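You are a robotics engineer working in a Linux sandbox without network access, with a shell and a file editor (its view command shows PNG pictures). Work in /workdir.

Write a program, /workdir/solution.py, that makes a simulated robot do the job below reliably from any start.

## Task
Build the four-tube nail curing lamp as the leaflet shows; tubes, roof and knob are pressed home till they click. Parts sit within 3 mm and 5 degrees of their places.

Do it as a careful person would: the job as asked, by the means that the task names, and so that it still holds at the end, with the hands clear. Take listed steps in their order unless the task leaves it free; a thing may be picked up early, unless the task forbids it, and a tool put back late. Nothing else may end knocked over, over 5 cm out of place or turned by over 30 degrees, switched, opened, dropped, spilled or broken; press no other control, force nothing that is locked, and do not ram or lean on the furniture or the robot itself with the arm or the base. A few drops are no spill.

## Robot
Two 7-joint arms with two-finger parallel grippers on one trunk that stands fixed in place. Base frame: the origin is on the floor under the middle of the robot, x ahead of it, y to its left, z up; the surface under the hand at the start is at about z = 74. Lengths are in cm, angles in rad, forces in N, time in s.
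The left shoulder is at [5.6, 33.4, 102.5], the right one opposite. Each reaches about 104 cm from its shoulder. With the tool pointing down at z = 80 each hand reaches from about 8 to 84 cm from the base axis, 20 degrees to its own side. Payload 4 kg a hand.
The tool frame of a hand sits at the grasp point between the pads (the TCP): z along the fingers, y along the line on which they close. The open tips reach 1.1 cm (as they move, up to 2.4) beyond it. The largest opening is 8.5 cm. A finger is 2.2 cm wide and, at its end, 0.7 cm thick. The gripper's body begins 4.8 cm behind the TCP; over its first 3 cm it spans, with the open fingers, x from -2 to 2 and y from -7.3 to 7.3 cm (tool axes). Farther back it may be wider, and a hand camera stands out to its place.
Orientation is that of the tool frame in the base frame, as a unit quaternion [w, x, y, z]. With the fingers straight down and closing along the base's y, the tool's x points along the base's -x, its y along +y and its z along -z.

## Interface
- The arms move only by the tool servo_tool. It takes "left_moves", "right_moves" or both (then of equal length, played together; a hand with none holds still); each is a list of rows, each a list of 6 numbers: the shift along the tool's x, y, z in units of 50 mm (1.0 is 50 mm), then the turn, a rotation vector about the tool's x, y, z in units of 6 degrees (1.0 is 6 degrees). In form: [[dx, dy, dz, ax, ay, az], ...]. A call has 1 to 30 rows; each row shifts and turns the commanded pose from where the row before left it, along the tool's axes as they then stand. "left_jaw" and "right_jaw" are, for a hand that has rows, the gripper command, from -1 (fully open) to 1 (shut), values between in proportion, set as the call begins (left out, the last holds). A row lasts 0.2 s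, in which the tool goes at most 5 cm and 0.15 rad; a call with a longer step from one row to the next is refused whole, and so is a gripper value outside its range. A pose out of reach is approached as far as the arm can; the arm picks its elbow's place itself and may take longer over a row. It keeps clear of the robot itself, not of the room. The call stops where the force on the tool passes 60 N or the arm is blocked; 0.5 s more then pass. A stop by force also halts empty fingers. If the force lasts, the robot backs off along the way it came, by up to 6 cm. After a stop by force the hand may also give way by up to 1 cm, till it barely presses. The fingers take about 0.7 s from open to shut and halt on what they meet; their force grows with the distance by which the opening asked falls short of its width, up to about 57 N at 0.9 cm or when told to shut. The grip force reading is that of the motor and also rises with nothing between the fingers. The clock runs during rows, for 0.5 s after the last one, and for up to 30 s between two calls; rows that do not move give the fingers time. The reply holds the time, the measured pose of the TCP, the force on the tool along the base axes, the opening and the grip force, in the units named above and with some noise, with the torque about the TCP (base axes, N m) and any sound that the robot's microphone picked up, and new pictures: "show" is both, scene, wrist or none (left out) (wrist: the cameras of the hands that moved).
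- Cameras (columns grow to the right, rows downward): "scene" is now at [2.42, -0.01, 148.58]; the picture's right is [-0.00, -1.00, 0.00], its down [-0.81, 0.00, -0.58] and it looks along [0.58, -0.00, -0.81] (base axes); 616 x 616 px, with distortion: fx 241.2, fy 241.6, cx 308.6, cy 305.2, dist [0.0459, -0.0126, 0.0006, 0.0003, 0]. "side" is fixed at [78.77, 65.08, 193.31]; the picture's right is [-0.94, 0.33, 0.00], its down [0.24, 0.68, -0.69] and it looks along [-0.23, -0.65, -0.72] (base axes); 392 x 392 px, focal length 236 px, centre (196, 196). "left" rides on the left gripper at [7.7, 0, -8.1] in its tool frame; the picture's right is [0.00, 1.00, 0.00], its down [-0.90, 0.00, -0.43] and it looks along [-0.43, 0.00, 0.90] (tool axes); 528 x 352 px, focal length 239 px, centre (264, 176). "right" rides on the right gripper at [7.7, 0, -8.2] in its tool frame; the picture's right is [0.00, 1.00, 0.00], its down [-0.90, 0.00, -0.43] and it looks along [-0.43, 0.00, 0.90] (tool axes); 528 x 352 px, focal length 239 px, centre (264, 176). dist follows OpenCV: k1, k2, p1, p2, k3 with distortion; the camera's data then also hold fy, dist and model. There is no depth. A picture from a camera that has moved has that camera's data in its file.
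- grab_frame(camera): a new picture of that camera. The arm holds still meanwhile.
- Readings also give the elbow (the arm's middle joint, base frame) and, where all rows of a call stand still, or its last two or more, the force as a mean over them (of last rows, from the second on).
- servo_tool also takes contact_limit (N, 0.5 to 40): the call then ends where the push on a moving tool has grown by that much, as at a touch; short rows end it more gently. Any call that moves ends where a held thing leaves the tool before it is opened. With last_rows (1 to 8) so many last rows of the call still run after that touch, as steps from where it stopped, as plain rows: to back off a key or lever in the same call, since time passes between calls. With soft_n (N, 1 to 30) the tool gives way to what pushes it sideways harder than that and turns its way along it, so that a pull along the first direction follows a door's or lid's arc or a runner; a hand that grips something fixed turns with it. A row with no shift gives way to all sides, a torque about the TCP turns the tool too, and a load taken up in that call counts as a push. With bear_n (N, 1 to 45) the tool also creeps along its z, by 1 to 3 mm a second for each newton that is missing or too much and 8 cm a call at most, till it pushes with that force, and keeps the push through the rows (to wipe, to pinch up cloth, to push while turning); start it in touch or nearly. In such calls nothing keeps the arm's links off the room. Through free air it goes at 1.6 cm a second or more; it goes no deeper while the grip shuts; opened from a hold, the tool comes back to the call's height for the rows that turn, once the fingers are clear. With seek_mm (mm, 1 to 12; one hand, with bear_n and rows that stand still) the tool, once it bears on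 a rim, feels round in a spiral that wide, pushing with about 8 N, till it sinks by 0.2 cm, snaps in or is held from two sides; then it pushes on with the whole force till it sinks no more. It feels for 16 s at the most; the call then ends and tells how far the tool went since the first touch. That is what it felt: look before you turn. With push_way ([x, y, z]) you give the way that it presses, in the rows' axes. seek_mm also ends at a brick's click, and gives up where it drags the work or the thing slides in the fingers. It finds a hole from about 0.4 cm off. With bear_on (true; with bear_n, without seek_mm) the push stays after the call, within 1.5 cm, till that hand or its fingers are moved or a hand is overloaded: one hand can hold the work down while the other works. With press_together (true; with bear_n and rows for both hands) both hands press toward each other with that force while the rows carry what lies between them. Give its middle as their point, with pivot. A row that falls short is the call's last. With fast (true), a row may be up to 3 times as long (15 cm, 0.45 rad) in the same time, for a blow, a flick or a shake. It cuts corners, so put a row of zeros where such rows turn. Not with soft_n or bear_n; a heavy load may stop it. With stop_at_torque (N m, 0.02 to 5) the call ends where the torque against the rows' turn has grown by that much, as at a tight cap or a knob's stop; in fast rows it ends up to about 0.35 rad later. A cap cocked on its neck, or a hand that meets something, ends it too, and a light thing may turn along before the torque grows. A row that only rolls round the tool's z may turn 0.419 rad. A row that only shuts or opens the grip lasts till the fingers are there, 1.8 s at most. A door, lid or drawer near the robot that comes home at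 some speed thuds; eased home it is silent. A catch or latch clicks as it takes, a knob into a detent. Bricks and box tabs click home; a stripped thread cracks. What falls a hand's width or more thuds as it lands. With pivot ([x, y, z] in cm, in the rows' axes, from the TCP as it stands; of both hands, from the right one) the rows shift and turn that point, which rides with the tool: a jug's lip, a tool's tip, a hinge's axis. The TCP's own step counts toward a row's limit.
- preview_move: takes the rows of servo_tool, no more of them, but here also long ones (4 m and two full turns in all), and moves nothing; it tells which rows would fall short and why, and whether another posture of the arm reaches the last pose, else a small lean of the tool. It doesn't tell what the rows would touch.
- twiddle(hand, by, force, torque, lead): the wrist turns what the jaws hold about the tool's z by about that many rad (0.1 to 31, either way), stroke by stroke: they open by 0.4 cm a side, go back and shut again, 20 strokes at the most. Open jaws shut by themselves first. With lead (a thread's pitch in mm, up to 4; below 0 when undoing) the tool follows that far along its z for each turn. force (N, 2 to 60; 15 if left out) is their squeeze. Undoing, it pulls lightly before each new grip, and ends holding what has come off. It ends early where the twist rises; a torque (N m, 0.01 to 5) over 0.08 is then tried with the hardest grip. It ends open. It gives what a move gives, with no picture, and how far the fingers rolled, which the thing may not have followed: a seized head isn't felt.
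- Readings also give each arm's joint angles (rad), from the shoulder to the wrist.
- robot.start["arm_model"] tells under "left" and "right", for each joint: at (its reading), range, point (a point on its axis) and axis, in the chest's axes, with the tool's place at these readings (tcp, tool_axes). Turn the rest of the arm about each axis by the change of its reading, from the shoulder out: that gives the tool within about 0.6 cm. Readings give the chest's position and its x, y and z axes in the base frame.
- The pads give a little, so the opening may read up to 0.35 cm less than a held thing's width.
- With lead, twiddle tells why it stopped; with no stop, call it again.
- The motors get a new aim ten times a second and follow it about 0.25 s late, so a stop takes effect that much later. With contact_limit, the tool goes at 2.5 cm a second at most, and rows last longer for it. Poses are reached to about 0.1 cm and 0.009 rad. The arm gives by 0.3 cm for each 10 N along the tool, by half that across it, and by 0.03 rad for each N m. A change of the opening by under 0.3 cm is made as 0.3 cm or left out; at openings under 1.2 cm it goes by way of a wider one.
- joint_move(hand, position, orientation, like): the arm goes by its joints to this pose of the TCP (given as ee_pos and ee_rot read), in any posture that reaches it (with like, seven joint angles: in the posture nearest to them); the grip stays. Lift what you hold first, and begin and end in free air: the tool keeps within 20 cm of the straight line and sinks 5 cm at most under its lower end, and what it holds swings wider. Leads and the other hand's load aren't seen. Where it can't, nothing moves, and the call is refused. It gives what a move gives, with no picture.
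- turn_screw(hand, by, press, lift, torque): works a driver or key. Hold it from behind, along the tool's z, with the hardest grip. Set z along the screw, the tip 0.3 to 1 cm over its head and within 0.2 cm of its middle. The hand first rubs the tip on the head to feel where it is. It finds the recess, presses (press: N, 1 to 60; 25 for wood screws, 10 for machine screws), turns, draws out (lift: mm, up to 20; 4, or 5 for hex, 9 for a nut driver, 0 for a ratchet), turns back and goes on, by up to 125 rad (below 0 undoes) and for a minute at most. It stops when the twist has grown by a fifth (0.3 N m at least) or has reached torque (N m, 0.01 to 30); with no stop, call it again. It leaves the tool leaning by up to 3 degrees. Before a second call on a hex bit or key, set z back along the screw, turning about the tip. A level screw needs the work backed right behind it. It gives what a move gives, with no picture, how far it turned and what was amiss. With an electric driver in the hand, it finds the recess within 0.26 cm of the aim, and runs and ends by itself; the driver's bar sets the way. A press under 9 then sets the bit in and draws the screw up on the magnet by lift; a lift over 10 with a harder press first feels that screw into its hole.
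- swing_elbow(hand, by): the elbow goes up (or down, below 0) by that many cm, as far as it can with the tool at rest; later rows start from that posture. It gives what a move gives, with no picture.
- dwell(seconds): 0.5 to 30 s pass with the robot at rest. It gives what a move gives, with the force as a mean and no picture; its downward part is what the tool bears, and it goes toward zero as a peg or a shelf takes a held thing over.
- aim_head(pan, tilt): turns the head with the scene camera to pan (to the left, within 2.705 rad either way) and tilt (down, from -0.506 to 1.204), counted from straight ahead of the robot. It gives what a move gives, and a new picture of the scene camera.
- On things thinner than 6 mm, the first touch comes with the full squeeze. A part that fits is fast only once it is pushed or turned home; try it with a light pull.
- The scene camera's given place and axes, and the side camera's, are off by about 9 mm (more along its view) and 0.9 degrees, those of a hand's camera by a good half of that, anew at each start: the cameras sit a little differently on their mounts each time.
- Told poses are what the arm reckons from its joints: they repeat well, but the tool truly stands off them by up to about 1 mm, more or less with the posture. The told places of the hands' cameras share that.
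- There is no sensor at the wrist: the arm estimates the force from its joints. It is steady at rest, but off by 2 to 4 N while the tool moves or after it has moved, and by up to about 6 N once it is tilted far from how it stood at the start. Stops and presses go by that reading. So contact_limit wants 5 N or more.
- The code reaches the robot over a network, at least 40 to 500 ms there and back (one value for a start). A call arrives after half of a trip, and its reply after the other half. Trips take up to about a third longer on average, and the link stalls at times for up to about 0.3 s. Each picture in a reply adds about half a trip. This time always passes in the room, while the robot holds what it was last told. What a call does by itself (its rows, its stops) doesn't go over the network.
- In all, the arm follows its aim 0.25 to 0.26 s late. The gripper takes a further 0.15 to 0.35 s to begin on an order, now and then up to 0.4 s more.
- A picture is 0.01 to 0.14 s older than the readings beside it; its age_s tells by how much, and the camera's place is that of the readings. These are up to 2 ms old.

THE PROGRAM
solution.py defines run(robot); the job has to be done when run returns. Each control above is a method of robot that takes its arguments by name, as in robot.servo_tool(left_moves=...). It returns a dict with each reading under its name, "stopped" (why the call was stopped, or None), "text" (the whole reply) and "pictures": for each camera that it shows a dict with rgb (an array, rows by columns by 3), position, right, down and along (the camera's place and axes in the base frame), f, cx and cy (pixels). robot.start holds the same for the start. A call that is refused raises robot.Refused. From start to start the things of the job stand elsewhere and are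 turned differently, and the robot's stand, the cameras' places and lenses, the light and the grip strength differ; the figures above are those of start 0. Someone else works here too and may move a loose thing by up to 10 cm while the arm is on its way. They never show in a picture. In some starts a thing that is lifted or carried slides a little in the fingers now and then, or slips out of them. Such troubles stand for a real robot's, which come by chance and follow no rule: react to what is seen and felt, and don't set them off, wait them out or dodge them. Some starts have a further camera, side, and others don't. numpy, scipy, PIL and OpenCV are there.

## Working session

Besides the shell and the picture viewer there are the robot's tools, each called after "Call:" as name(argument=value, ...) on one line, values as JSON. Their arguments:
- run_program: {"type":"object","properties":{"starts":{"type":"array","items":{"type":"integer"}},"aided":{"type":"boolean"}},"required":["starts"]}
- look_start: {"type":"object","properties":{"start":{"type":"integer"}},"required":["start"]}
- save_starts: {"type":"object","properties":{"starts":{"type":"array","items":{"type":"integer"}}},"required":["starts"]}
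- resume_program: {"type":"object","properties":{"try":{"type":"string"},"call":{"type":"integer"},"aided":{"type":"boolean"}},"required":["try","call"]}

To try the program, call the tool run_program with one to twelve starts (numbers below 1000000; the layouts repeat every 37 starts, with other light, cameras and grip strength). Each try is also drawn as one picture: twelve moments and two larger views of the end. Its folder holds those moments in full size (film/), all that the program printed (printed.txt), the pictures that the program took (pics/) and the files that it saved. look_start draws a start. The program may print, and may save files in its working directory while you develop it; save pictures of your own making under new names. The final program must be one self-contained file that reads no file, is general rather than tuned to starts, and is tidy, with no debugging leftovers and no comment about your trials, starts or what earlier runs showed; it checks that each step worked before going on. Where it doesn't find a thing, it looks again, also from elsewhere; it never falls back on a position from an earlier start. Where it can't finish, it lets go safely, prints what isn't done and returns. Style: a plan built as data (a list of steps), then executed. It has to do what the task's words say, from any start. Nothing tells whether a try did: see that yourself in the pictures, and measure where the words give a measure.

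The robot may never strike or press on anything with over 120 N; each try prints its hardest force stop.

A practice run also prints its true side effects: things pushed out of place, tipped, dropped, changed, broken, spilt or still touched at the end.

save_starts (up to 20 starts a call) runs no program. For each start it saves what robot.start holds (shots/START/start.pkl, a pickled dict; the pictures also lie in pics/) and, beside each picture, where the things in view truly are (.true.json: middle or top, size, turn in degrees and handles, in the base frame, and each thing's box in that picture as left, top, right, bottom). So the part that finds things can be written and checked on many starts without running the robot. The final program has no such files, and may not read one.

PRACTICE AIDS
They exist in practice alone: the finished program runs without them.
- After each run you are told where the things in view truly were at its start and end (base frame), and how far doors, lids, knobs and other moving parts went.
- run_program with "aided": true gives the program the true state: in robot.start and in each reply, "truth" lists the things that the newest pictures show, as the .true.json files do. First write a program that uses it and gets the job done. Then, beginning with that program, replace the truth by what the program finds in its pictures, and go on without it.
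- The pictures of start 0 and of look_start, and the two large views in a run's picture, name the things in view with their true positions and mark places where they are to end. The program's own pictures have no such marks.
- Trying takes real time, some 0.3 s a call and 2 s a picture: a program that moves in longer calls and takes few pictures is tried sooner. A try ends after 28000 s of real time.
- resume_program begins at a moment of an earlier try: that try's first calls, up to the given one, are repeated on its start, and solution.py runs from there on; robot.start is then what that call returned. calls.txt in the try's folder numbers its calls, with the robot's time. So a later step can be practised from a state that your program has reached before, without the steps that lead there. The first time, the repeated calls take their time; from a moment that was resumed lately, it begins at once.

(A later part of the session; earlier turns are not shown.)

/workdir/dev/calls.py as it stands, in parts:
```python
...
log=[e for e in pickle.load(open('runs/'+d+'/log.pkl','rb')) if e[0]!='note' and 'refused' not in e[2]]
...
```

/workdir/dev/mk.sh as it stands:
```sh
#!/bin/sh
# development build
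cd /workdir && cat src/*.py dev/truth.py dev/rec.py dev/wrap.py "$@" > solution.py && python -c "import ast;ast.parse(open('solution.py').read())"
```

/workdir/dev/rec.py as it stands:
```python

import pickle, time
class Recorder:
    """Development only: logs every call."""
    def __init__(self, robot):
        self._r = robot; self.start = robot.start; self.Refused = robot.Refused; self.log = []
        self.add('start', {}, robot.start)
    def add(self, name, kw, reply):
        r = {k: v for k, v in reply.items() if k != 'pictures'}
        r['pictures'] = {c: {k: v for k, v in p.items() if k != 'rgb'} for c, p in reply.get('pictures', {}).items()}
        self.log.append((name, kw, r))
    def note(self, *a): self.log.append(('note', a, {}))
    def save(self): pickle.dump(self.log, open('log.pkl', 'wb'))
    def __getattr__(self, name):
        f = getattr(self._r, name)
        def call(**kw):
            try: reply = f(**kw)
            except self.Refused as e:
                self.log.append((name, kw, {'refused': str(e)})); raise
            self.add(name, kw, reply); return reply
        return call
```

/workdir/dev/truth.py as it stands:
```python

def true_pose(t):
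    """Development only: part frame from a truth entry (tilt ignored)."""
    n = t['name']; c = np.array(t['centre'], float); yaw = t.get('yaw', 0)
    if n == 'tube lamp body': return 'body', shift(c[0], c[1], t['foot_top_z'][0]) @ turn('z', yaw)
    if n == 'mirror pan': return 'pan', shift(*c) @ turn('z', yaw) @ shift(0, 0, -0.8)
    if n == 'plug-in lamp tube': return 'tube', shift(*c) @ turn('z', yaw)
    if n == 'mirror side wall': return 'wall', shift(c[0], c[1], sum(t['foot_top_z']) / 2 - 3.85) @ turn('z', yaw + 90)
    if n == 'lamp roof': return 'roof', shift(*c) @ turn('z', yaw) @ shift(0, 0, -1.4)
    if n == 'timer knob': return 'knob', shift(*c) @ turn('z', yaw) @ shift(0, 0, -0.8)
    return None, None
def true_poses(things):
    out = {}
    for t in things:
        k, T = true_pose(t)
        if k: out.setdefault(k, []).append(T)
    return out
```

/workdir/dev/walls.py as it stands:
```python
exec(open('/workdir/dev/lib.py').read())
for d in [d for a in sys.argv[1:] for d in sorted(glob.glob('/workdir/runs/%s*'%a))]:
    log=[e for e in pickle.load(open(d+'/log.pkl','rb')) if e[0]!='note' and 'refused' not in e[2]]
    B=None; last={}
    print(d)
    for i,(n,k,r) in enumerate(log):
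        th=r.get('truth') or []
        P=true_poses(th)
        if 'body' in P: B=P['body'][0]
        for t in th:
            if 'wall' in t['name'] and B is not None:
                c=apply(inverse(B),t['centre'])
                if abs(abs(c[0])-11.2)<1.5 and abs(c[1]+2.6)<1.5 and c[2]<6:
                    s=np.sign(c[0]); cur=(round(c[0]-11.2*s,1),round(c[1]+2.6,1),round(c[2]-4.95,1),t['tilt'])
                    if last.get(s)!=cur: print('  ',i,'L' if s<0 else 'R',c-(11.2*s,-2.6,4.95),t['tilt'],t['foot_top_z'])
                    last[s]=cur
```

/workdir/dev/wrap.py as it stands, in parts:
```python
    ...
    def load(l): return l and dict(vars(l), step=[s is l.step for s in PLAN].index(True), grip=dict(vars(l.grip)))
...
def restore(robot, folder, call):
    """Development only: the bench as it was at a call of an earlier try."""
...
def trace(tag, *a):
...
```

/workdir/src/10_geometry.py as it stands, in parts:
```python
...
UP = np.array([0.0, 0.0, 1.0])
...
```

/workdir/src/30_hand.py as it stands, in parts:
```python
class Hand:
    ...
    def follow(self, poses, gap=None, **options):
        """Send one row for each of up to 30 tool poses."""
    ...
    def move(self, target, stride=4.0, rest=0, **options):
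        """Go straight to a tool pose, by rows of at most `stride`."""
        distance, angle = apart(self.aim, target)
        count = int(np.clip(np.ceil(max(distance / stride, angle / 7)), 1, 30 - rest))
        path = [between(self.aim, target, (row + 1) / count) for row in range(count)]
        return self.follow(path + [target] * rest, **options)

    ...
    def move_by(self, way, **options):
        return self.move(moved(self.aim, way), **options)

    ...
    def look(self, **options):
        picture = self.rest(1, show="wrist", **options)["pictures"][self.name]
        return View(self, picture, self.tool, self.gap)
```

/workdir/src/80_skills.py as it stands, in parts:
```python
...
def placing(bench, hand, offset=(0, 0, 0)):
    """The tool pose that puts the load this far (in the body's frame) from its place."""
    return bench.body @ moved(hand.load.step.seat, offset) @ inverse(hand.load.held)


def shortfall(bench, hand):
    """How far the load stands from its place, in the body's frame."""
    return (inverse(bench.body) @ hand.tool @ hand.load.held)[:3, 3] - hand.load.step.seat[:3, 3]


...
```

```bash
cd /workdir && cat dev/calls.py; python dev/calls.py 028_start62 322 330 all; python dev/calls.py 028_start62 353 360 all; ls pics; ls runs/028_start62/pics | tail -20 | tr '\n' ' '
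```

```text
exec(open('/workdir/dev/lib.py').read())
d,a,b=sys.argv[1],int(sys.argv[2]),int(sys.argv[3])
log=[e for e in pickle.load(open('runs/'+d+'/log.pkl','rb')) if e[0]!='note' and 'refused' not in e[2]]
tool=lambda r,s:pose(Rotation.from_quat(np.roll(r[s+'_ee_rot'],-1)).as_matrix(),r[s+'_ee_pos'])
B=[true_poses(r['truth'])['body'][0] for n,k,r in log[:a+1] if 'body' in true_poses(r.get('truth',[]))][-1]
ref={}
for i in range(a,min(b+1,len(log))):
    n,k,r=log[i]
    if 'refused' in r: print(i,r); continue
    if 'left_ee_rot' not in r: continue
    for s in ('left','right'):
        if s+'_moves' in k or k.get('hand')==s or len(sys.argv)>4:
            T=inverse(B)@tool(r,s); ref.setdefault(s,T); w=np.degrees(Rotation.from_matrix(T[:3,:3]@ref[s][:3,:3].T).as_rotvec())
            print(i,'%.1f'%r['t'],s[0],len(k.get(s+'_moves',[])),T[:3,3],w,'F',np.round(np.array(r[s+'_ft_force'])@B[:3,:3]).astype(int),'M',np.array(r[s+'_wrist_torque'])@B[:3,:3],'g',r[s+'_finger_gap'],{x:y for x,y in k.items() if x in('bear_n','contact_limit','soft_n','seek_mm')} or '',(r['stopped'] or '')[:60],r.get('heard') or '')
322 756.6 l 1 [11.07 -2.31 10.98] [ 0.00  0.00  0.00] F [ 1 -2 -1] M [ 0.22  0.06  0.16] g 0.4   
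322 756.6 r 0 [-9.49  3.53 25.25] [ 0.00  0.00  0.00] F [-1 -2  0] M [-0.19 -0.36  0.17] g 8.53   
323 757.9 l 0 [11.07 -2.31 10.97] [ 0.00  0.00  0.00] F [ 1 -2 -1] M [ 0.21  0.08  0.17] g 0.4   
323 757.9 r 1 [-9.49  3.53 25.25] [ 0.00  0.00  0.00] F [-1 -2  0] M [-0.21 -0.37  0.16] g 8.53   
324 760.2 l 2 [11.11 -2.32 10.73] [-0.11  0.12 -0.01] F [ 2 -1  0] M [ 0.25  0.19  0.14] g 0.4   
324 760.2 r 0 [-9.50  3.53 25.25] [ 0.00  0.00  0.00] F [-1 -2 -1] M [-0.20 -0.35  0.17] g 8.53   
325 762.1 l 5 [11.13 -2.31  9.84] [ 0.00  0.00  0.00] F [ 0  0  0] M [ 0.04 -0.15  0.03] g 0.4   
325 762.1 r 0 [-9.49  3.53 25.25] [ 0.00  0.00  0.00] F [-1 -2 -1] M [-0.20 -0.36  0.14] g 8.53   
326 764.7 l 7 [11.06 -2.31  9.11] [-0.23  0.02  0.11] F [ 1  0  1] M [ 0.24 -0.08  0.06] g 0.4 {'contact_limit': 6} stopped in row 7 (left hand): the force on the tool changed  
326 764.7 r 0 [-9.49  3.53 25.25] [ 0.00  0.00  0.00] F [-1 -2  0] M [-0.20 -0.35  0.15] g 8.53 {'contact_limit': 6} stopped in row 7 (left hand): the force on the tool changed  
327 765.8 l 1 [11.07 -2.33  9.12] [-0.11  0.00 -0.00] F [ 1  2  1] M [ 0.13  0.07 -0.03] g 0.4   
327 765.8 r 0 [-9.49  3.54 25.26] [-0.03 -0.02  0.07] F [-1 -2  0] M [-0.21 -0.35  0.15] g 8.53   
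328 767.7 l 5 [11.12 -2.39  9.12] [-0.22  0.12 -0.01] F [ 1  1  0] M [ 0.02 -0.00  0.01] g 0.57   
328 767.7 r 0 [-9.50  3.53 25.25] [ 0.00  0.00  0.00] F [-1 -2  0] M [-0.21 -0.34  0.16] g 8.53   
329 769.8 l 6 [11.09 -2.36 12.08] [-0.22  0.12 -0.01] F [ 0  0  2] M [ 0.06 -0.02  0.06] g 0.57   
329 769.8 r 0 [-9.49  3.53 25.25] [ 0.00  0.00  0.00] F [-1 -2 -1] M [-0.22 -0.36  0.15] g 8.53   
330 771.5 l 4 [11.06 -2.34 17.64] [-0.22  0.12 -0.01] F [ 1  1  0] M [-0.06  0.04  0.08] g 0.57   
330 771.5 r 0 [-9.49  3.53 25.25] [ 0.00  0.00  0.00] F [-1 -2 -1] M [-0.21 -0.37  0.16] g 8.53   
353 830.7 l 0 [25.60 -2.57 25.23] [ 0.00  0.00  0.00] F [-1 -1  2] M [ 0.45 -0.38 -0.17] g 8.53   
353 830.7 r 2 [11.14 -2.12 10.76] [ 0.00  0.00  0.00] F [-1  0 -1] M [ 0.17 -0.36  0.30] g 0.4   
354 832.6 l 0 [25.60 -2.57 25.23] [ 0.00  0.00  0.00] F [-1 -2  2] M [ 0.45 -0.35 -0.19] g 8.53   
354 832.6 r 5 [11.12 -2.10  9.98] [ 0.00  0.00  0.00] F [-1  0 -2] M [-0.12 -0.24  0.30] g 0.4   
355 834.9 l 0 [25.60 -2.56 25.23] [ 0.00  0.00  0.00] F [-1 -1  2] M [ 0.43 -0.38 -0.14] g 8.53 {'contact_limit': 6}  
355 834.9 r 7 [11.13 -2.19  9.19] [ 0.00  0.00  0.00] F [-2  1  3] M [-0.12 -0.05  0.07] g 0.4 {'contact_limit': 6}  
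356 836.0 l 0 [25.60 -2.57 25.23] [ 0.00  0.00  0.00] F [-1 -1  2] M [ 0.43 -0.36 -0.16] g 8.53   
356 836.0 r 1 [11.13 -2.16  9.18] [ 0.00  0.00  0.00] F [-2 -1  0] M [-0.00 -0.28  0.23] g 0.4   
357 837.8 l 0 [25.60 -2.57 25.23] [ 0.00  0.00  0.00] F [-1 -1  2] M [ 0.43 -0.39 -0.15] g 8.53   
357 837.8 r 5 [11.13 -2.16  9.18] [ 0.00  0.00  0.00] F [-2  0 -1] M [ 0.06 -0.17  0.16] g 0.63   
358 839.9 l 0 [25.60 -2.57 25.23] [ 0.00  0.00  0.00] F [-1 -1  2] M [ 0.43 -0.36 -0.15] g 8.53   
358 839.9 r 6 [11.16 -2.16 12.19] [ 0.00  0.00  0.00] F [-1  0 -2] M [-0.06 -0.18  0.00] g 0.63   
359 841.6 l 0 [25.60 -2.57 25.23] [ 0.00  0.00  0.00] F [-1 -1  2] M [ 0.43 -0.36 -0.18] g 8.53   
359 841.6 r 4 [11.10 -2.15 17.90] [ 0.00  0.00  0.00] F [-2  0 -1] M [-0.01 -0.27  0.01] g 0.63   
360 842.9 l 0 [25.60 -2.57 25.23] [ 0.00  0.00  0.00] F [-1 -1  2] M [ 0.46 -0.37 -0.16] g 8.53   
360 842.9 r 2 [11.11 -2.40 20.66] [ 0.00  0.00  0.00] F [-1  0  0] M [-0.10 -0.21 -0.09] g 0.63   
a.png
b.png
m.png
466_left.json 466_left.png 485_left.json 485_left.png 487_left.json 487_left.png 497_left.json 497_left.png 498_right.json 498_right.png 501_left.json 501_left.png 502_right.json 502_right.png 522_scene.json 522_scene.png 523_left.json 523_left.png 524_right.json 524_right.png 
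```

```bash
cd /workdir && python dev/walls.py 028_start57 028_start64 028_start56 028_start72 027 | sed 's#/workdir/runs/##'; grep -n "roof\|poke\|released\|=====" runs/028_start64/out.txt | tail -22 | cut -c1-150
```

```text
028_start57
   264 L [-0.06  0.10  0.75] 0 [75.9, 83.6]
   265 L [-0.06  0.00 -0.05] 0 [75.1, 82.8]
   267 L [-0.06  0.10 -0.05] 0 [75.1, 82.8]
   294 R [-0.05 -0.01  0.85] 0 [75.9, 83.7]
   295 R [-0.05 -0.11  0.05] 0 [75.1, 82.8]
   326 R [-0.15 -0.11  0.05] 2 [75.1, 82.8]
   330 L [-0.06  0.00 -0.05] 0 [75.1, 82.8]
   445 R [-0.05 -0.11  0.05] 0 [75.1, 82.8]
028_start64
   267 L [-0.04 -0.09  0.75] 0 [75.9, 83.6]
   268 L [-0.04 -0.09  0.05] 0 [75.1, 82.8]
   269 L [ 0.06 -0.08  0.05] 0 [75.1, 82.8]
   270 L [-0.04 -0.09 -0.05] 0 [75.1, 82.8]
   298 R [ 0.01 -0.02  0.85] 0 [75.9, 83.6]
   299 R [ 0.01 -0.02  0.05] 0 [75.1, 82.8]
   302 R [-0.09 -0.03  0.05] 2 [75.1, 82.8]
   332 R [ 0.01 -0.02 -0.05] 0 [75.1, 82.8]
028_start56
   267 L [ 0.01  0.02  0.75] 0 [75.8, 83.6]
   268 L [ 0.01  0.02  0.05] 0 [75.1, 82.8]
   270 L [ 0.01  0.02  0.05] 1 [75.1, 82.8]
   271 L [ 0.01  0.02 -0.05] 0 [75.1, 82.8]
   299 R [ 0.04 -0.04  0.65] 0 [75.7, 83.5]
   300 R [ 0.04 -0.04  0.05] 0 [75.1, 82.8]
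028_start72
   264 L [ 0.03 -0.19  0.75] 0 [75.9, 83.6]
   265 L [ 0.03 -0.09  0.05] 0 [75.1, 82.8]
   267 L [ 0.03 -0.09  0.05] 1 [75.1, 82.8]
   268 L [ 0.03 -0.09  0.05] 0 [75.1, 82.8]
   295 R [ 0.05 -0.01  0.65] 0 [75.7, 83.5]
   296 R [ 0.05 -0.01  0.05] 0 [75.1, 82.8]
027_start40
   254 L [-0.02  0.01  0.75] 0 [75.8, 83.5]
   255 L [-0.02  0.01  0.05] 0 [75.1, 82.8]
   257 L [-0.12  0.00  0.05] 0 [75.1, 82.8]
   258 L [ 0.28  0.02 -0.05] 6 [75.1, 82.8]
   269 L [ 0.08  0.01  0.05] 1 [75.1, 82.8]
   280 L [-0.02  0.01  0.85] 0 [75.9, 83.6]
   281 L [-0.11 -0.10  0.05] 0 [75.1, 82.8]
   283 L [-0.11 -0.10  0.05] 1 [75.1, 82.8]
   284 L [-0.01 -0.09 -0.05] 0 [75.1, 82.8]
   318 R [ 0.00 -0.11  0.75] 0 [75.8, 83.6]
   319 R [-0.00 -0.01  0.05] 0 [75.1, 82.8]
   321 R [-0.00 -0.01  0.05] 1 [75.1, 82.8]
   322 R [-0.10 -0.01  0.05] 0 [75.1, 82.8]
   384 L [-0.01 -0.09  0.15] 1 [75.1, 83.0]
   384 R [ 0.00 -0.11  0.15] 1 [75.1, 83.0]
   385 L [-0.01 -0.09  0.05] 0 [75.1, 82.8]
   385 R [-0.00 -0.01 -0.05] 0 [75.1, 82.8]
027_start49
   257 L [ 0.04  0.00  0.75] 0 [75.9, 83.6]
   258 L [ 0.04  0.00  0.05] 0 [75.1, 82.8]
   286 R [ 0.05 -0.20  0.65] 0 [75.7, 83.5]
   287 R [ 0.05 -0.10  0.05] 0 [75.1, 82.8]
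   288 R [ 0.05 -0.20  0.05] 0 [75.1, 82.8]
   289 R [-0.05 -0.21  0.05] 1 [75.1, 82.8]
   290 R [ 0.05 -0.20 -0.05] 0 [75.1, 82.8]
   321 R [ 0.05 -0.10 -0.05] 0 [75.1, 82.8]
027_start60
   249 L [ 0.04  0.00  0.75] 0 [75.9, 83.6]
   250 L [ 0.04  0.00  0.05] 0 [75.1, 82.8]
   253 L [-0.06  0.00  0.05] 0 [75.1, 82.8]
   255 L [ 0.04  0.00 -0.05] 0 [75.1, 82.8]
   278 R [ 0.05 -0.00  0.75] 0 [75.9, 83.6]
   279 R [ 0.05 -0.10  0.05] 0 [75.1, 82.8]
   281 R [ 0.05 -0.10  0.05] 1 [75.1, 82.8]
   282 R [ 0.05 -0.10 -0.05] 0 [75.1, 82.8]
027_start61
   261 L [ 0.09 -0.19  0.85] 0 [75.9, 83.6]
   262 L [ 0.09 -0.09  0.05] 0 [75.1, 82.8]
   264 L [-0.01 -0.09  0.05] 0 [75.1, 82.8]
   265 L [ 0.09 -0.09 -0.05] 0 [75.1, 82.8]
   290 R [-0.01  0.09  0.75] 0 [75.9, 83.6]
   291 R [ 0.09  0.09  0.05] 0 [75.1, 82.8]
   294 R [-0.01  0.09  0.05] 0 [75.1, 82.8]
   295 R [ 0.09  0.09  0.05] 0 [75.1, 82.8]
027_start62
027_start70
   251 L [-0.01 -0.09  0.85] 0 [75.9, 83.6]
   252 L [-0.01 -0.09  0.05] 0 [75.1, 82.8]
   254 L [-0.01 -0.09  0.05] 1 [75.1, 82.8]
   255 L [-0.01 -0.09  0.05] 0 [75.1, 82.8]
   283 R [ 0.00 -0.21  0.75] 0 [75.8, 83.6]
   284 R [ 0.00 -0.11  0.05] 0 [75.1, 82.8]
   285 R [ 0.00 -0.21  0.05] 0 [75.1, 82.8]
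   286 R [ 0.10 -0.21  0.05] 0 [75.1, 82.8]
   287 R [ 0.00 -0.21 -0.05] 0 [75.1, 82.8]
   346 R [ 0.00 -0.11  0.05] 0 [75.1, 82.8]
146:244 572.5 ===== stand in the left wall 
163:268 621.3 poke [ 0.00  0.00  0.00] [-0.02  0.00  0.03] [-2.46 -0.68  1.20]  False 
164:270 623.9 released [ 2.00  0.80 -0.10] [ 0.00  0.02 -0.00][-0.00  0.17  0.05] 
170:276 632.4 ===== stand in the right wall 
188:299 685.1 poke [ 0.00  0.00  0.00] [-0.05  0.03  0.03] [ 1.25 -2.12  4.10]  False 
189:301 687.7 released [-0.80  1.10  1.70] [-0.09 -0.00 -0.04][ 0.11  0.09 -0.13] 
195:307 696.1 ===== press on the roof 
198:312 707.5 recognise roof sup 0.90 n157 ERR [ 0.06 -0.03 -0.11] -0.6 tilt 0.2/0
199:314 710.5 recognise roof sup 0.97 n95 ERR [ 0.09  0.02 -0.07] -0.6 tilt 0.2/0
200:314 710.5 part roof [ 65.41 -28.33  74.71] h87.5 t0.1 ERR [ 0.07 -0.01 -0.09] -0.5 tilt 0.1/0
205:323 728.3   kept roof sup 0.87 n224 ERR [ 0.07 -0.10 -0.10] -0.2 tilt 0.3/0
206:323 728.3   slid roof sup 0.87 n224 [-0.04 -0.00 -0.04][ 0.15  0.14 -0.00] ERR [ 0.04 -0.10 -0.08] -0.2 tilt 0.3/0
208:323 728.3   relate roof sup 0.87 n224 [ 0.01  0.01  0.02][ 0.13 -0.21 -0.01] ERR [ 0.07 -0.10 -0.10] -0.3 tilt 0.3/0
209:327 733.6   kept roof sup 0.85 n224 ERR [ 0.03 -0.11 -0.07] 0.2 tilt 0.1/0
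210:327 733.6   slid roof sup 0.86 n224 [-0.05  0.00 -0.00][ 0.07  0.06  0.02] ERR [-0.00 -0.11 -0.07] 0.2 tilt 0.1/0
212:327 733.6   relate roof sup 0.90 n225 [ 0.00  0.00  0.01][ 0.07 -0.03 -0.04] ERR [ 0.04 -0.10 -0.07] 0.2 tilt 0.1/0
213:330 738.7 poke [ 0.00 -0.03  0.00] [ 0.00 -0.02  0.10] [-0.15  0.79  3.20]  False 
216:335 747.4 released [ 1.10 -0.20  1.60] [ 0.00  0.00  0.00][-0.04 -0.12 -0.01] 
217:337 750.4 ===== press on the timer knob 
235:362 799.5 poke [ 0.00  0.00  0.00] [-0.03  0.06  0.14] [-0.90 -0.06  1.40]  False 
237:366 805.9 released [ 0.60  0.30 -2.10] [ 0.00  0.01 -0.00][-0.21  0.17 -0.02] 
238:368 809.1 ===== [] 
```

```bash
cd /workdir && cat dev/v2.py; python - <<'E'
import json,glob
for f in sorted(glob.glob('shots/0/pics/*.true.json'))[:1]+sorted(glob.glob('shots/25/pics/*scene.true.json')):
    j=json.load(open(f)); 
    for t in (j if isinstance(j,list) else j.get('things',j)): print(t)
E
```

```text
exec(open('/workdir/dev/lib.py').read())
# v2.py run kind scale calls...   overlay of the TRUE poses
H,V,W=load_run('runs/'+sys.argv[1]); kinds=sys.argv[2].split(','); S=float(sys.argv[3]); ims=[]
for v in V:
    if str(v.call) in sys.argv[4:]:
        body=v.truth.get('body',W['body'])[0]
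        items=[(k,T,[(body,SHAPES['body'].boxes)]*(k!='body')) for k in kinds for T in v.truth.get(k,[])]
        ims.append(draw(v,items,S))
print([(v.call,v.hand.name[0]) for v in V]); sheet(ims)
{'name': 'tube lamp body', 'centre': [46.7, 0.3, 79.1], 'size': [24.4, 21.0, 10.2], 'yaw': 93.0, 'tilt': 0, 'foot_top_z': [74.0, 84.2], 'box': [0, 46, 169, 181]}
{'name': 'mirror pan', 'centre': [47.3, -32.5, 76.2], 'size': [19.0, 13.4, 1.6], 'yaw': -25.0, 'tilt': 3, 'foot_top_z': [74.8, 77.6]}
{'name': 'mirror side wall', 'centre': [66.4, 35.2, 78.6], 'size': [14.5, 0.4, 7.7], 'yaw': -91.0, 'tilt': 0, 'foot_top_z': [74.8, 82.5], 'box': [246, 214, 326, 241]}
{'name': 'mirror side wall', 'centre': [71.4, 35.2, 78.6], 'size': [14.5, 0.4, 7.7], 'yaw': -91.0, 'tilt': 0, 'foot_top_z': [74.8, 82.5], 'box': [246, 240, 322, 261]}
{'name': 'plug-in lamp tube', 'centre': [54.2, 41.3, 75.8], 'size': [3.2, 2.0, 15.5], 'yaw': -91.0, 'tilt': 90, 'foot_top_z': [74.8, 76.8], 'box': [306, 121, 331, 200]}
{'name': 'plug-in lamp tube', 'centre': [54.1, 35.8, 75.8], 'size': [3.2, 2.0, 15.5], 'yaw': -91.0, 'tilt': 90, 'foot_top_z': [74.8, 76.8], 'box': [279, 120, 299, 200]}
{'name': 'plug-in lamp tube', 'centre': [54.1, 30.3, 75.8], 'size': [3.2, 2.0, 15.5], 'yaw': -91.0, 'tilt': 90, 'foot_top_z': [74.8, 76.8], 'box': [250, 120, 267, 200]}
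{'name': 'plug-in lamp tube', 'centre': [54.0, 24.8, 75.8], 'size': [3.2, 2.0, 15.5], 'yaw': -91.0, 'tilt': 90, 'foot_top_z': [74.8, 76.8], 'box': [219, 120, 239, 200]}
{'name': 'lamp roof', 'centre': [73.5, -30.6, 75.8], 'size': [23.8, 13.9, 2.8], 'yaw': -1.0, 'tilt': 2, 'foot_top_z': [74.0, 77.6], 'box': [0, 220, 40, 281]}
{'name': 'timer knob', 'centre': [68.8, 21.7, 75.6], 'size': [2.2, 2.2, 1.6], 'yaw': -91.0, 'tilt': 0, 'foot_top_z': [74.8, 76.4], 'box': [213, 220, 224, 233]}
{'name': 'lamp tube board', 'centre': [58.8, 30.8, 75.2], 'size': [28.0, 29.0, 2.4], 'yaw': -91.0, 'tilt': 0, 'foot_top_z': [74.0, 76.4], 'box': [180, 106, 344, 240]}
{'name': 'lamp cover board', 'centre': [57.1, -28.2, 74.7], 'size': [27.0, 29.0, 1.5], 'yaw': -88.0, 'tilt': 0, 'foot_top_z': [74.0, 75.5], 'box': [0, 120, 58, 234]}
{'name': 'tube lamp body', 'centre': [56.7, -12.6, 79.1], 'size': [24.4, 21.0, 10.2], 'yaw': 92.0, 'tilt': 0, 'foot_top_z': [74.0, 84.2], 'box': [214, 334, 278, 383]}
{'name': 'mirror pan', 'centre': [51.1, -39.3, 76.2], 'size': [19.0, 13.4, 1.6], 'yaw': 101.0, 'tilt': 4, 'foot_top_z': [74.8, 77.7], 'box': [273, 322, 310, 351]}
{'name': 'mirror side wall', 'centre': [71.0, 21.0, 78.6], 'size': [14.5, 0.4, 7.7], 'yaw': -90.0, 'tilt': 0, 'foot_top_z': [74.8, 82.5], 'box': [147, 360, 184, 389]}
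{'name': 'mirror side wall', 'centre': [76.0, 21.0, 78.6], 'size': [14.5, 0.4, 7.7], 'yaw': -90.0, 'tilt': 0, 'foot_top_z': [74.8, 82.5], 'box': [142, 354, 177, 382]}
{'name': 'plug-in lamp tube', 'centre': [58.7, 27.0, 75.8], 'size': [3.2, 2.0, 15.5], 'yaw': -90.0, 'tilt': 90, 'foot_top_z': [74.8, 76.8], 'box': [157, 390, 177, 413]}
{'name': 'plug-in lamp tube', 'centre': [58.7, 21.5, 75.8], 'size': [3.2, 2.0, 15.5], 'yaw': -90.0, 'tilt': 90, 'foot_top_z': [74.8, 76.8], 'box': [168, 383, 190, 408]}
{'name': 'plug-in lamp tube', 'centre': [58.7, 16.0, 75.8], 'size': [3.2, 2.0, 15.5], 'yaw': -90.0, 'tilt': 90, 'foot_top_z': [74.8, 76.8], 'box': [181, 375, 202, 399]}
{'name': 'plug-in lamp tube', 'centre': [58.7, 10.5, 75.8], 'size': [3.2, 2.0, 15.5], 'yaw': -90.0, 'tilt': 90, 'foot_top_z': [74.8, 76.8], 'box': [192, 369, 214, 391]}
{'name': 'lamp roof', 'centre': [68.8, -44.3, 76.2], 'size': [23.8, 13.9, 2.8], 'yaw': -91.0, 'tilt': 0, 'foot_top_z': [74.8, 77.6], 'box': [256, 304, 302, 333]}
{'name': 'timer knob', 'centre': [73.5, 7.5, 75.6], 'size': [2.2, 2.2, 1.6], 'yaw': -90.0, 'tilt': 0, 'foot_top_z': [74.8, 76.4], 'box': [191, 357, 196, 363]}
{'name': 'lamp tube board', 'centre': [63.5, 16.5, 75.2], 'size': [28.0, 29.0, 2.4], 'yaw': -90.0, 'tilt': 0, 'foot_top_z': [74.0, 76.4], 'box': [142, 352, 229, 420]}
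```

```bash
cd /workdir && python dev/v2.py 028_start64 none 1.5 323 327 356 360 | tail -c 600
```

```text
(103, 'l'), (105, 'l'), (117, 'l'), (118, 'r'), (121, 'l'), (122, 'r'), (141, 'r'), (142, 'l'), (154, 'l'), (156, 'l'), (168, 'l'), (169, 'r'), (172, 'l'), (173, 'r'), (192, 'r'), (193, 'l'), (205, 'l'), (207, 'l'), (219, 'l'), (220, 'r'), (223, 'l'), (224, 'r'), (247, 'l'), (249, 'l'), (260, 'l'), (261, 'r'), (264, 'l'), (265, 'r'), (275, 'l'), (276, 'r'), (279, 'l'), (281, 'l'), (291, 'l'), (292, 'r'), (295, 'l'), (296, 'r'), (306, 'l'), (307, 'r'), (312, 'r'), (314, 'r'), (322, 'r'), (323, 'l'), (326, 'r'), (327, 'l'), (341, 'l'), (343, 'l'), (354, 'l'), (355, 'r'), (358, 'l'), (359, 'r')]
```

View /workdir/pics/m.png

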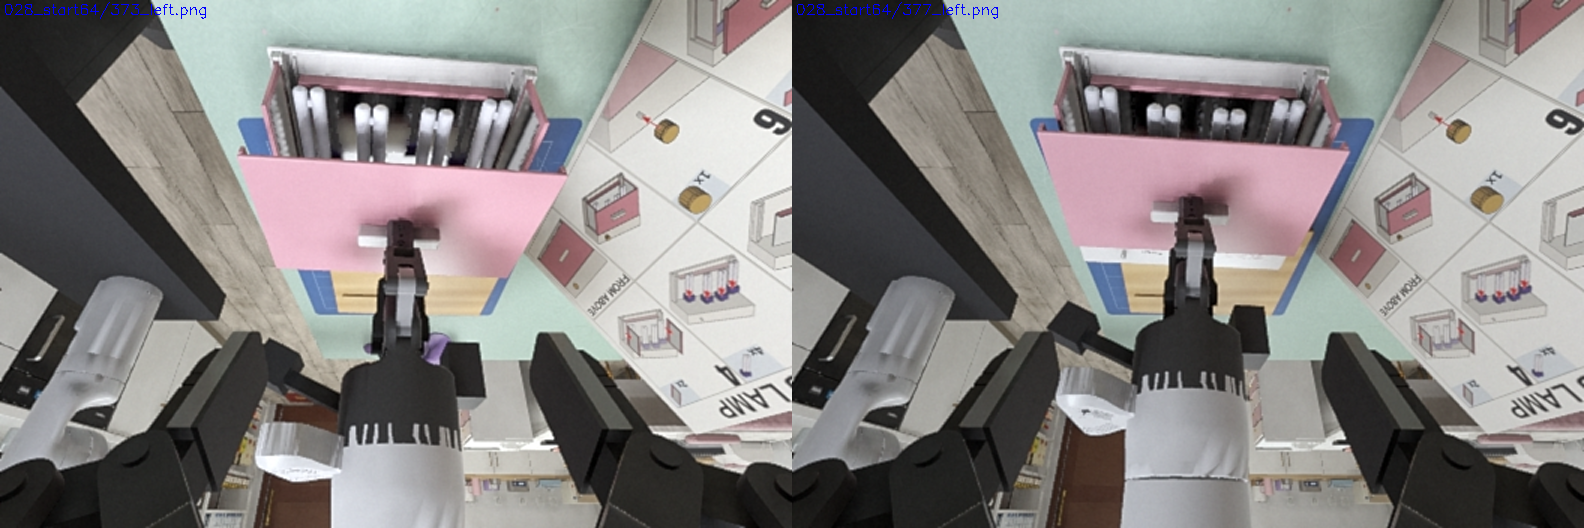

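```bash
cd /workdir && python dev/calls.py 028_start57 357 385 | cut -c1-150; python dev/calls.py 028_start57 412 425 | cut -c1-150; python - <<'E'
import pickle,glob
for d in sorted(glob.glob('/workdir/runs/*/log.pkl')):
    for i,(n,k,r) in enumerate(pickle.load(open(d,'rb'))):
        if n=='servo_tool' and 'seek_mm' in k: print(d,i,r.get('text','')[:200])
E
grep -h "poke" runs/02[3-8]*/out.txt | wc -l; for d in runs/02[3-8]*; do echo $d $(awk '/===== press on the timer/{f=1} f&&/poke/{n++} END{print n}' $d/out.txt); done
```

```text
357 706.2 l 1 [  6.98   7.54  13.83] [ 0.00  0.00  0.00] F [ 0  1  0] M [-0.15  0.10 -0.20] g 2.2   
358 707.2 l 2 [  6.98   7.53  13.87] [-0.08  0.14  0.00] F [ 0  1  0] M [-0.14  0.08 -0.19] g 2.2 {'contact_limit': 8}  
359 708.0 l 1 [  6.98   7.54  13.86] [-0.08  0.14  0.00] F [ 0  1  0] M [-0.12  0.07 -0.19] g 2.2   
360 708.7 r 1 [-5.09 -5.02 31.38] [ 0.00  0.00  0.00] F [-1  0 -2] M [ 0.08 -0.12 -0.02] g 8.53   
361 709.8 l 2 [  6.95   7.53  13.40] [-0.08  0.14  0.00] F [ 0  1 -1] M [-0.19  0.02 -0.26] g 2.2   
362 711.4 l 5 [  6.95   7.50  12.76] [-0.08  0.14  0.00] F [ 0  1  3] M [ 0.06 -0.13 -0.19] g 2.2   
363 712.3 l 2 [  6.88   7.54  13.25] [-0.08  0.14  0.00] F [ 0  0 -2] M [-0.04 -0.08 -0.29] g 2.2   
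364 713.3 l 2 [  6.80   7.46  13.27] [-0.08  0.14  0.00] F [-1  1 -1] M [-0.06 -0.03 -0.24] g 2.2   
365 714.9 l 5 [  6.78   7.52  12.77] [-0.11  0.03 -0.00] F [ 1  3  6] M [-0.22 -0.08 -0.21] g 2.2   
366 716.0 l 3 [  6.80   7.50  13.33] [-0.08  0.14  0.00] F [ 0  2 -1] M [-0.22 -0.00 -0.29] g 2.2   
367 717.0 l 2 [  7.05   7.49  13.33] [-0.08  0.14  0.00] F [ 0  1  0] M [-0.23  0.03 -0.20] g 2.2   
368 718.5 l 5 [  7.04   7.47  12.76] [-0.08  0.14  0.00] F [ 1  2  6] M [-0.12 -0.14 -0.28] g 2.2   
369 719.7 l 3 [  7.06   7.48  13.30] [-0.08  0.14  0.00] F [ 0  0 -1] M [-0.05  0.12 -0.35] g 2.2   
370 720.6 l 2 [  6.89   7.33  13.28] [-0.08  0.14  0.00] F [ 0  1  0] M [-0.18  0.07 -0.36] g 2.2   
371 722.2 l 5 [  6.90   7.31  12.76] [-0.08  0.14  0.00] F [ 2  2  7] M [-0.20  0.18 -0.31] g 2.2   
372 723.3 l 3 [  6.86   7.32  13.24] [-0.08  0.14  0.00] F [ 1  1  0] M [-0.27  0.12 -0.31] g 2.2   
373 724.3 l 2 [  6.88   7.61  13.30] [-0.08  0.14  0.00] F [ 0  0  0] M [-0.07  0.15 -0.30] g 2.2   
374 725.8 l 5 [  6.92   7.61  12.73] [-0.11  0.03 -0.00] F [ 3  1  6] M [ 0.08  0.20 -0.26] g 2.2   
375 727.0 l 3 [  6.95   7.65  13.18] [-0.08  0.14  0.00] F [ 2  0 -1] M [-0.09  0.39 -0.30] g 2.2   
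376 727.9 l 2 [  6.74   7.30  13.23] [-0.08  0.14  0.00] F [ 2  0 -1] M [-0.06  0.23 -0.29] g 2.2   
377 729.5 l 5 [  6.72   7.30  12.76] [-0.11  0.03 -0.00] F [ 3  1  8] M [-0.04  0.19 -0.09] g 2.2   
378 730.6 l 3 [  6.75   7.26  13.29] [-0.08  0.14  0.00] F [ 1  0 -2] M [-0.08  0.10 -0.22] g 2.2   
379 731.6 l 2 [  6.73   7.63  13.28] [-0.08  0.14  0.00] F [ 1  0 -1] M [ 0.10 -0.02 -0.27] g 2.2   
380 733.1 l 5 [  6.74   7.61  12.75] [-0.11  0.03 -0.00] F [ 2  1  9] M [-0.02  0.04 -0.30] g 2.2   
381 734.3 l 3 [  6.78   7.55  13.24] [-0.08  0.14  0.00] F [ 0  1 -1] M [-0.07  0.13 -0.27] g 2.2   
382 735.2 l 2 [  7.02   7.23  13.23] [-0.08  0.14  0.00] F [-1  1 -1] M [-0.28 -0.07 -0.27] g 2.2   
383 736.8 l 5 [  7.00   7.24  12.75] [-0.08  0.14  0.00] F [ 1  3  8] M [-0.28 -0.22 -0.29] g 2.2   
384 737.9 l 3 [  7.01   7.25  13.25] [-0.08  0.14  0.00] F [-1  2 -2] M [-0.17 -0.15 -0.33] g 2.2   
385 738.9 l 2 [  7.00   7.52  13.19] [-0.08  0.14  0.00] F [-1  1 -2] M [-0.14 -0.14 -0.26] g 2.2   
412 773.0 l 3 [  6.64   7.00  13.18] [ 0.00  0.00  0.00] F [ 0  1  0] M [-0.12  0.11 -0.20] g 2.2   
413 774.5 l 5 [  6.63   6.92  12.70] [-0.03 -0.11 -0.00] F [ 2  2  8] M [-0.10  0.10 -0.18] g 2.2   
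414 775.5 l 2 [  6.64   6.92  13.15] [ 0.00  0.00  0.00] F [ 0  1 -1] M [-0.22 -0.01 -0.29] g 2.2   
415 776.6 l 3 [  6.62   7.50  13.15] [ 0.00  0.00  0.00] F [ 0  0  0] M [-0.17  0.08 -0.29] g 2.2   
416 778.2 l 5 [  6.61   7.52  12.74] [-0.03 -0.11 -0.00] F [  3   2  10] M [-0.23  0.09 -0.26] g 2.2   
417 779.3 l 3 [  6.61   7.54  13.16] [ 0.00  0.00  0.00] F [ 0  0 -1] M [-0.17  0.09 -0.29] g 2.2   
418 780.5 l 3 [  6.84   6.92  13.10] [ 0.00  0.00  0.00] F [ 1  1 -1] M [-0.20  0.11 -0.26] g 2.2   
419 782.0 l 5 [  6.89   6.92  12.71] [ 0.00  0.00  0.00] F [ 2  2  9] M [-0.10 -0.01 -0.15] g 2.2   
420 783.2 l 3 [  6.89   6.91  13.10] [ 0.00  0.00  0.00] F [ 0  0 -1] M [-0.12  0.04 -0.14] g 2.2   
421 784.4 l 3 [  6.93   7.45  13.09] [ 0.00  0.00  0.00] F [ 0 -1 -1] M [ 0.00 -0.08 -0.18] g 2.2   
422 785.9 l 5 [  6.90   7.56  12.72] [ 0.08 -0.14 -0.00] F [  2   3  10] M [ 0.12 -0.17 -0.13] g 2.2   
423 787.1 l 3 [  6.90   7.51  13.16] [ 0.00  0.00  0.00] F [ 0 -1 -2] M [ 0.00 -0.13 -0.30] g 2.2   
424 788.0 l 1 [  6.85   7.51  13.72] [ 0.00  0.00  0.00] F [ 0  0  0] M [-0.03 -0.12 -0.42] g 2.2   
425 789.1 l 2 [  6.98   7.49  16.72] [-0.11  0.02  0.36] F [ 1  1  0] M [-0.06  0.24 -0.17] g 2.2   
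/workdir/runs/014_start4/log.pkl 19 t: 44.0
left_ee_pos: [52.37, -1.66, 83.61]
left_ee_rot: [0.008, 0.999, -0.002, -0.041]
left_ft_force: [-2.6, -0.1, 1.9]
left_mean force: [-2.33, 0.39, 7.71]
left_wrist_torque: [0.03, -0.44, -0.1]
left
/workdir/runs/014_start4/log.pkl 25 t: 65.8
left_ee_pos: [52.03, -1.75, 84.36]
left_ee_rot: [0.003, 1.0, 0.007, 0.014]
left_ft_force: [5.0, -2.0, 6.8]
left_mean force: [-0.35, -0.52, 8.97]
left_wrist_torque: [-0.16, -0.05, -0.3]
left_fi
/workdir/runs/014_start4/log.pkl 31 t: 87.6
left_ee_pos: [52.29, -1.43, 84.28]
left_ee_rot: [0.005, 1.0, -0.007, -0.001]
left_ft_force: [-9.9, 0.5, 10.2]
left_mean force: [-1.41, 0.19, 8.55]
left_wrist_torque: [-0.34, 0.25, 0.25]
left_f
/workdir/runs/014_start4/log.pkl 37 t: 109.3
left_ee_pos: [52.08, -1.68, 84.19]
left_ee_rot: [0.003, 1.0, 0.007, -0.001]
left_ft_force: [1.7, -1.4, 8.9]
left_mean force: [-0.65, 0.5, 7.93]
left_wrist_torque: [0.09, 0.17, -0.41]
left_fin
/workdir/runs/014_start4/log.pkl 43 t: 130.6
left_ee_pos: [52.05, -1.41, 84.17]
left_ee_rot: [0.022, 1.0, -0.002, -0.003]
left_ft_force: [-1.8, 0.6, 1.7]
left_mean force: [-2.49, 0.42, 8.41]
left_wrist_torque: [-0.18, -0.23, -0.01]
left
130
runs/023_start14
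runs/023_start4
runs/024_start12
runs/024_start14 1
runs/024_start25
runs/024_start4 1
runs/025_start25
runs/026_start25
runs/027_start40 1
runs/027_start49 4
runs/027_start60 2
runs/027_start61 1
runs/027_start62
runs/027_start70 1
runs/028_start44 5
runs/028_start56 3
runs/028_start57 22
runs/028_start62 3
runs/028_start64 1
runs/028_start72 2
```

```bash
cd /workdir && cat > dev/e_knob.py <<'E'

def _truth(robot, kind):
    th = next(r['truth'] for n, k, r in robot.log[::-1] if r.get('truth'))
    return [t for t in th if true_pose(t)[0] == kind]
def experiment(robot):
    b = restore(robot, '028_start57', 360); hand = b.carrier
    hand.other.look()
    for off in [(0,0),(0.15,0),(-0.15,0),(0,-0.15),(0.3,0.1),(-0.2,0.3),(0.3,0.35),(-0.2,-0.1),(0.07,0.45),(0.4,-0.1),(0.07,0.11),(0,0.2)]:
        o = np.array([*off, 0])
        hand.move(placing(b, hand, o + 1.5 * UP), stride=0.5, rest=1)
        hand.aim = hand.tool
        hand.move(placing(b, hand, o + 0.95 * UP), stride=0.2)
        s0 = shortfall(b, hand); t0 = hand.readings['t']
        r = hand.follow([hand.aim] * 3, bear_n=10, seek_mm=4, push_way=(hand.aim[:3, :3].T @ -UP).tolist())
        trace('seek', np.array(off), s0, shortfall(b, hand), round(hand.readings['t'] - t0, 1), hand.force @ b.body[:3, :3], [(t['centre'], t['yaw'], t['tilt']) for t in _truth(robot, 'body') + _truth(robot, 'knob')], r.get('heard'), str(r['stopped']))
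        print(r['text'][-330:], file=_S['out'])
        hand.aim = hand.tool
        hand.move_by(1.6 * UP, stride=0.3, rest=1)
        hand.aim = hand.tool
E
sh dev/mk.sh dev/e_knob.py
```

```text
(no output)
```

Call:
resume_program(try="028_start57", call=360, aided=true)

```text
start 57: the program ran to its end; ended at 817 s after 52 calls; force stops 0; side effects: ul knob is still touched; picture: runs/029_start57/film.png
truly, at the start (base frame, cm): tube lamp body middle [48.1, -2.5, 79.1], turned 85.0 degrees; mirror pan middle [45.0, -33.1, 76.3], turned -94.0 degrees; mirror side wall middle [61.0, 31.0, 78.6], turned -90.0 degrees; mirror side wall middle [66.0, 31.0, 78.6], turned -90.0 degrees; plug-in lamp tube middle [48.7, 37.0, 75.8], turned -90.0 degrees; plug-in lamp tube middle [48.7, 31.5, 75.8], turned -90.0 degrees; plug-in lamp tube middle [48.7, 26.0, 75.8], turned -90.0 degrees; plug-in lamp tube middle [48.7, 20.5, 75.8], turned -90.0 degrees; lamp roof middle [59.5, -34.0, 76.2], turned -94.0 degrees; timer knob middle [63.5, 17.5, 75.6], turned -90.0 degrees; lamp tube board middle [53.5, 26.5, 75.2], turned -90.0 degrees; tube lamp leaflet middle [80.2, -3.2, 87.3], turned -90.0 degrees
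truly, at the end (base frame, cm): tube lamp body middle [47.4, -1.4, 79.1], turned 89.0 degrees; mirror pan middle [49.1, -1.5, 75.9], turned 89.0 degrees; mirror side wall middle [49.7, -12.7, 78.9], turned 178.0 degrees; mirror side wall middle [50.3, 9.6, 79.0], turned 179.0 degrees; plug-in lamp tube middle [49.2, 6.7, 79.2], turned 89.0 degrees; plug-in lamp tube middle [48.9, -4.1, 81.2], turned 89.0 degrees; plug-in lamp tube middle [49.1, 1.3, 81.2], turned 89.0 degrees; lamp roof middle [49.5, -1.5, 83.4], turned -92.0 degrees; timer knob middle [39.8, 5.8, 85.7], turned -122.0 degrees; lamp tube board middle [53.5, 26.5, 75.2], turned -90.0 degrees; tube lamp leaflet middle [80.2, -3.2, 87.3], turned -90.0 degrees; lamp cover board middle [52.3, -33.6, 74.7], turned -94.0 degrees
```

```bash
cd /workdir && grep -v "^left_\|^right_\|^chest\|^head\|^$" runs/029_start57/out.txt | cut -c1-330
```

```text
364 716.7 seek [ 0  0] [-0.00  0.04  0.91] [ 0.05  0.12  0.10] 4.8 [ 0.37  1.31  0.30] [([47.4, -1.4, 79.1], 89.0, 0), ([39.8, 5.7, 84.2], -121.0, 2)]  STOP it sank and bears again,  
urn about the tool's z of: [4.189, -4.014]
the left tool went since the first touch: [-0.13, 0.04, -0.8]
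stopped in row 3 (left hand): it sank and bears again, or is held from two sides; the commanded pose is now the measured one
368 723.5 seek [ 0.15  0.00] [ 0.15  0.08  0.91] [ 0.09  0.09  0.10] 2.8 [ 0.76  1.82  1.70] [([47.4, -1.4, 79.1], 89.0, 0), ([39.8, 5.8, 84.2], -121.0, 2)]  STOP it sank and bears again,  
rn about the tool's z of: [4.189, -4.014]
the left tool went since the first touch: [-0.03, 0.03, -0.73]
stopped in row 3 (left hand): it sank and bears again, or is held from two sides; the commanded pose is now the measured one
372 732.7 seek [-0.15  0.00] [-0.11  0.05  0.99] [ 0.12  0.13  0.08] 5.1 [-0.61  0.29 -0.10] [([47.4, -1.4, 79.1], 89.0, 0), ([39.8, 5.8, 84.2], -121.0, 1)]  STOP it sank and bears again,  
rn about the tool's z of: [4.189, -4.014]
the left tool went since the first touch: [-0.11, 0.28, -0.85]
stopped in row 3 (left hand): it sank and bears again, or is held from two sides; the commanded pose is now the measured one
376 743.4 seek [ 0.00 -0.15] [-0.05 -0.17  0.96] [ 0.13  0.11  0.07] 6.7 [-0.91  0.58  0.40] [([47.4, -1.4, 79.1], 89.0, 0), ([39.8, 5.8, 84.2], -122.0, 1)]  STOP it sank and bears again,  
rn about the tool's z of: [4.189, -4.014]
the left tool went since the first touch: [-0.32, 0.21, -0.85]
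stopped in row 3 (left hand): it sank and bears again, or is held from two sides; the commanded pose is now the measured one
380 751.8 seek [ 0.30  0.10] [ 0.28  0.15  1.01] [ 0.11  0.19  0.03] 4.3 [-0.01  0.60  1.30] [([47.4, -1.4, 79.1], 89.0, 0), ([39.7, 5.8, 84.2], -121.0, 1)]  STOP it sank and bears again,  
n about the tool's z of: [4.189, -4.014]
the left tool went since the first touch: [-0.08, -0.14, -0.85]
stopped in row 3 (left hand): it sank and bears again, or is held from two sides; the commanded pose is now the measured one
384 761.1 seek [-0.20  0.30] [-0.23  0.37  0.89] [ 0.07  0.11  0.03] 5.2 [ 0.58  1.11 -0.50] [([47.4, -1.4, 79.1], 89.0, 0), ([39.8, 5.8, 84.1], -121.0, 0)]  STOP it sank and bears again,  
urn about the tool's z of: [4.189, -4.014]
the left tool went since the first touch: [0.24, 0.29, -0.86]
stopped in row 3 (left hand): it sank and bears again, or is held from two sides; the commanded pose is now the measured one
388 771.1 seek [ 0.30  0.35] [ 0.34  0.36  0.87] [ 0.06  0.19  0.03] 5.9 [ 1.89  0.64  1.40] [([47.4, -1.4, 79.1], 89.0, 0), ([39.7, 5.8, 84.1], -121.0, 1)]  STOP it sank and bears again,  
rn about the tool's z of: [4.189, -4.014]
the left tool went since the first touch: [0.17, -0.28, -0.85]
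stopped in row 3 (left hand): it sank and bears again, or is held from two sides; the commanded pose is now the measured one
392 781.0 seek [-0.20 -0.10] [-0.18 -0.09  1.01] [ 0.11  0.12  0.01] 5.8 [ 0.38  0.91 -0.30] [([47.4, -1.4, 79.1], 89.0, 0), ([39.8, 5.8, 84.1], -121.0, 0)]  STOP it sank and bears again,  
rn about the tool's z of: [4.189, -4.014]
the left tool went since the first touch: [-0.22, 0.34, -0.86]
stopped in row 3 (left hand): it sank and bears again, or is held from two sides; the commanded pose is now the measured one
396 790.8 seek [ 0.07  0.45] [ 0.08  0.48  0.92] [ 0.05  0.14  0.02] 5.7 [ 1.09  0.52  0.20] [([47.4, -1.4, 79.1], 89.0, 0), ([39.8, 5.7, 84.2], -121.0, 0)]  STOP it sank and bears again,  
rn about the tool's z of: [4.189, -4.014]
the left tool went since the first touch: [0.31, -0.02, -0.85]
stopped in row 3 (left hand): it sank and bears again, or is held from two sides; the commanded pose is now the measured one
400 800.6 seek [ 0.40 -0.10] [ 0.36 -0.02  0.95] [ 0.12  0.18 -0.00] 5.8 [-0.32  0.69  1.20] [([47.4, -1.4, 79.1], 89.0, 0), ([39.8, 5.8, 84.1], -122.0, 1)]  STOP it sank and bears again,  
rn about the tool's z of: [4.189, -4.014]
the left tool went since the first touch: [-0.3, -0.27, -0.86]
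stopped in row 3 (left hand): it sank and bears again, or is held from two sides; the commanded pose is now the measured one
404 807.6 seek [ 0.07  0.11] [ 0.06  0.07  0.98] [ 0.04  0.16 -0.00] 2.9 [ 0.79  0.62  0.00] [([47.4, -1.4, 79.1], 89.0, 0), ([39.8, 5.7, 84.1], -122.0, 0)]  STOP it sank and bears again,  
urn about the tool's z of: [4.189, -4.014]
the left tool went since the first touch: [-0.07, 0.0, -0.76]
stopped in row 3 (left hand): it sank and bears again, or is held from two sides; the commanded pose is now the measured one
408 814.6 seek [ 0.00  0.20] [-0.00  0.27  0.91] [ 0.04  0.17  0.01] 3.0 [ 0.21 -0.30 -1.10] [([47.4, -1.4, 79.1], 89.0, 0), ([39.8, 5.7, 84.1], -122.0, 0)]  STOP it sank and bears again,  
urn about the tool's z of: [4.189, -4.014]
the left tool went since the first touch: [0.02, 0.03, -0.78]
stopped in row 3 (left hand): it sank and bears again, or is held from two sides; the commanded pose is now the measured one
```

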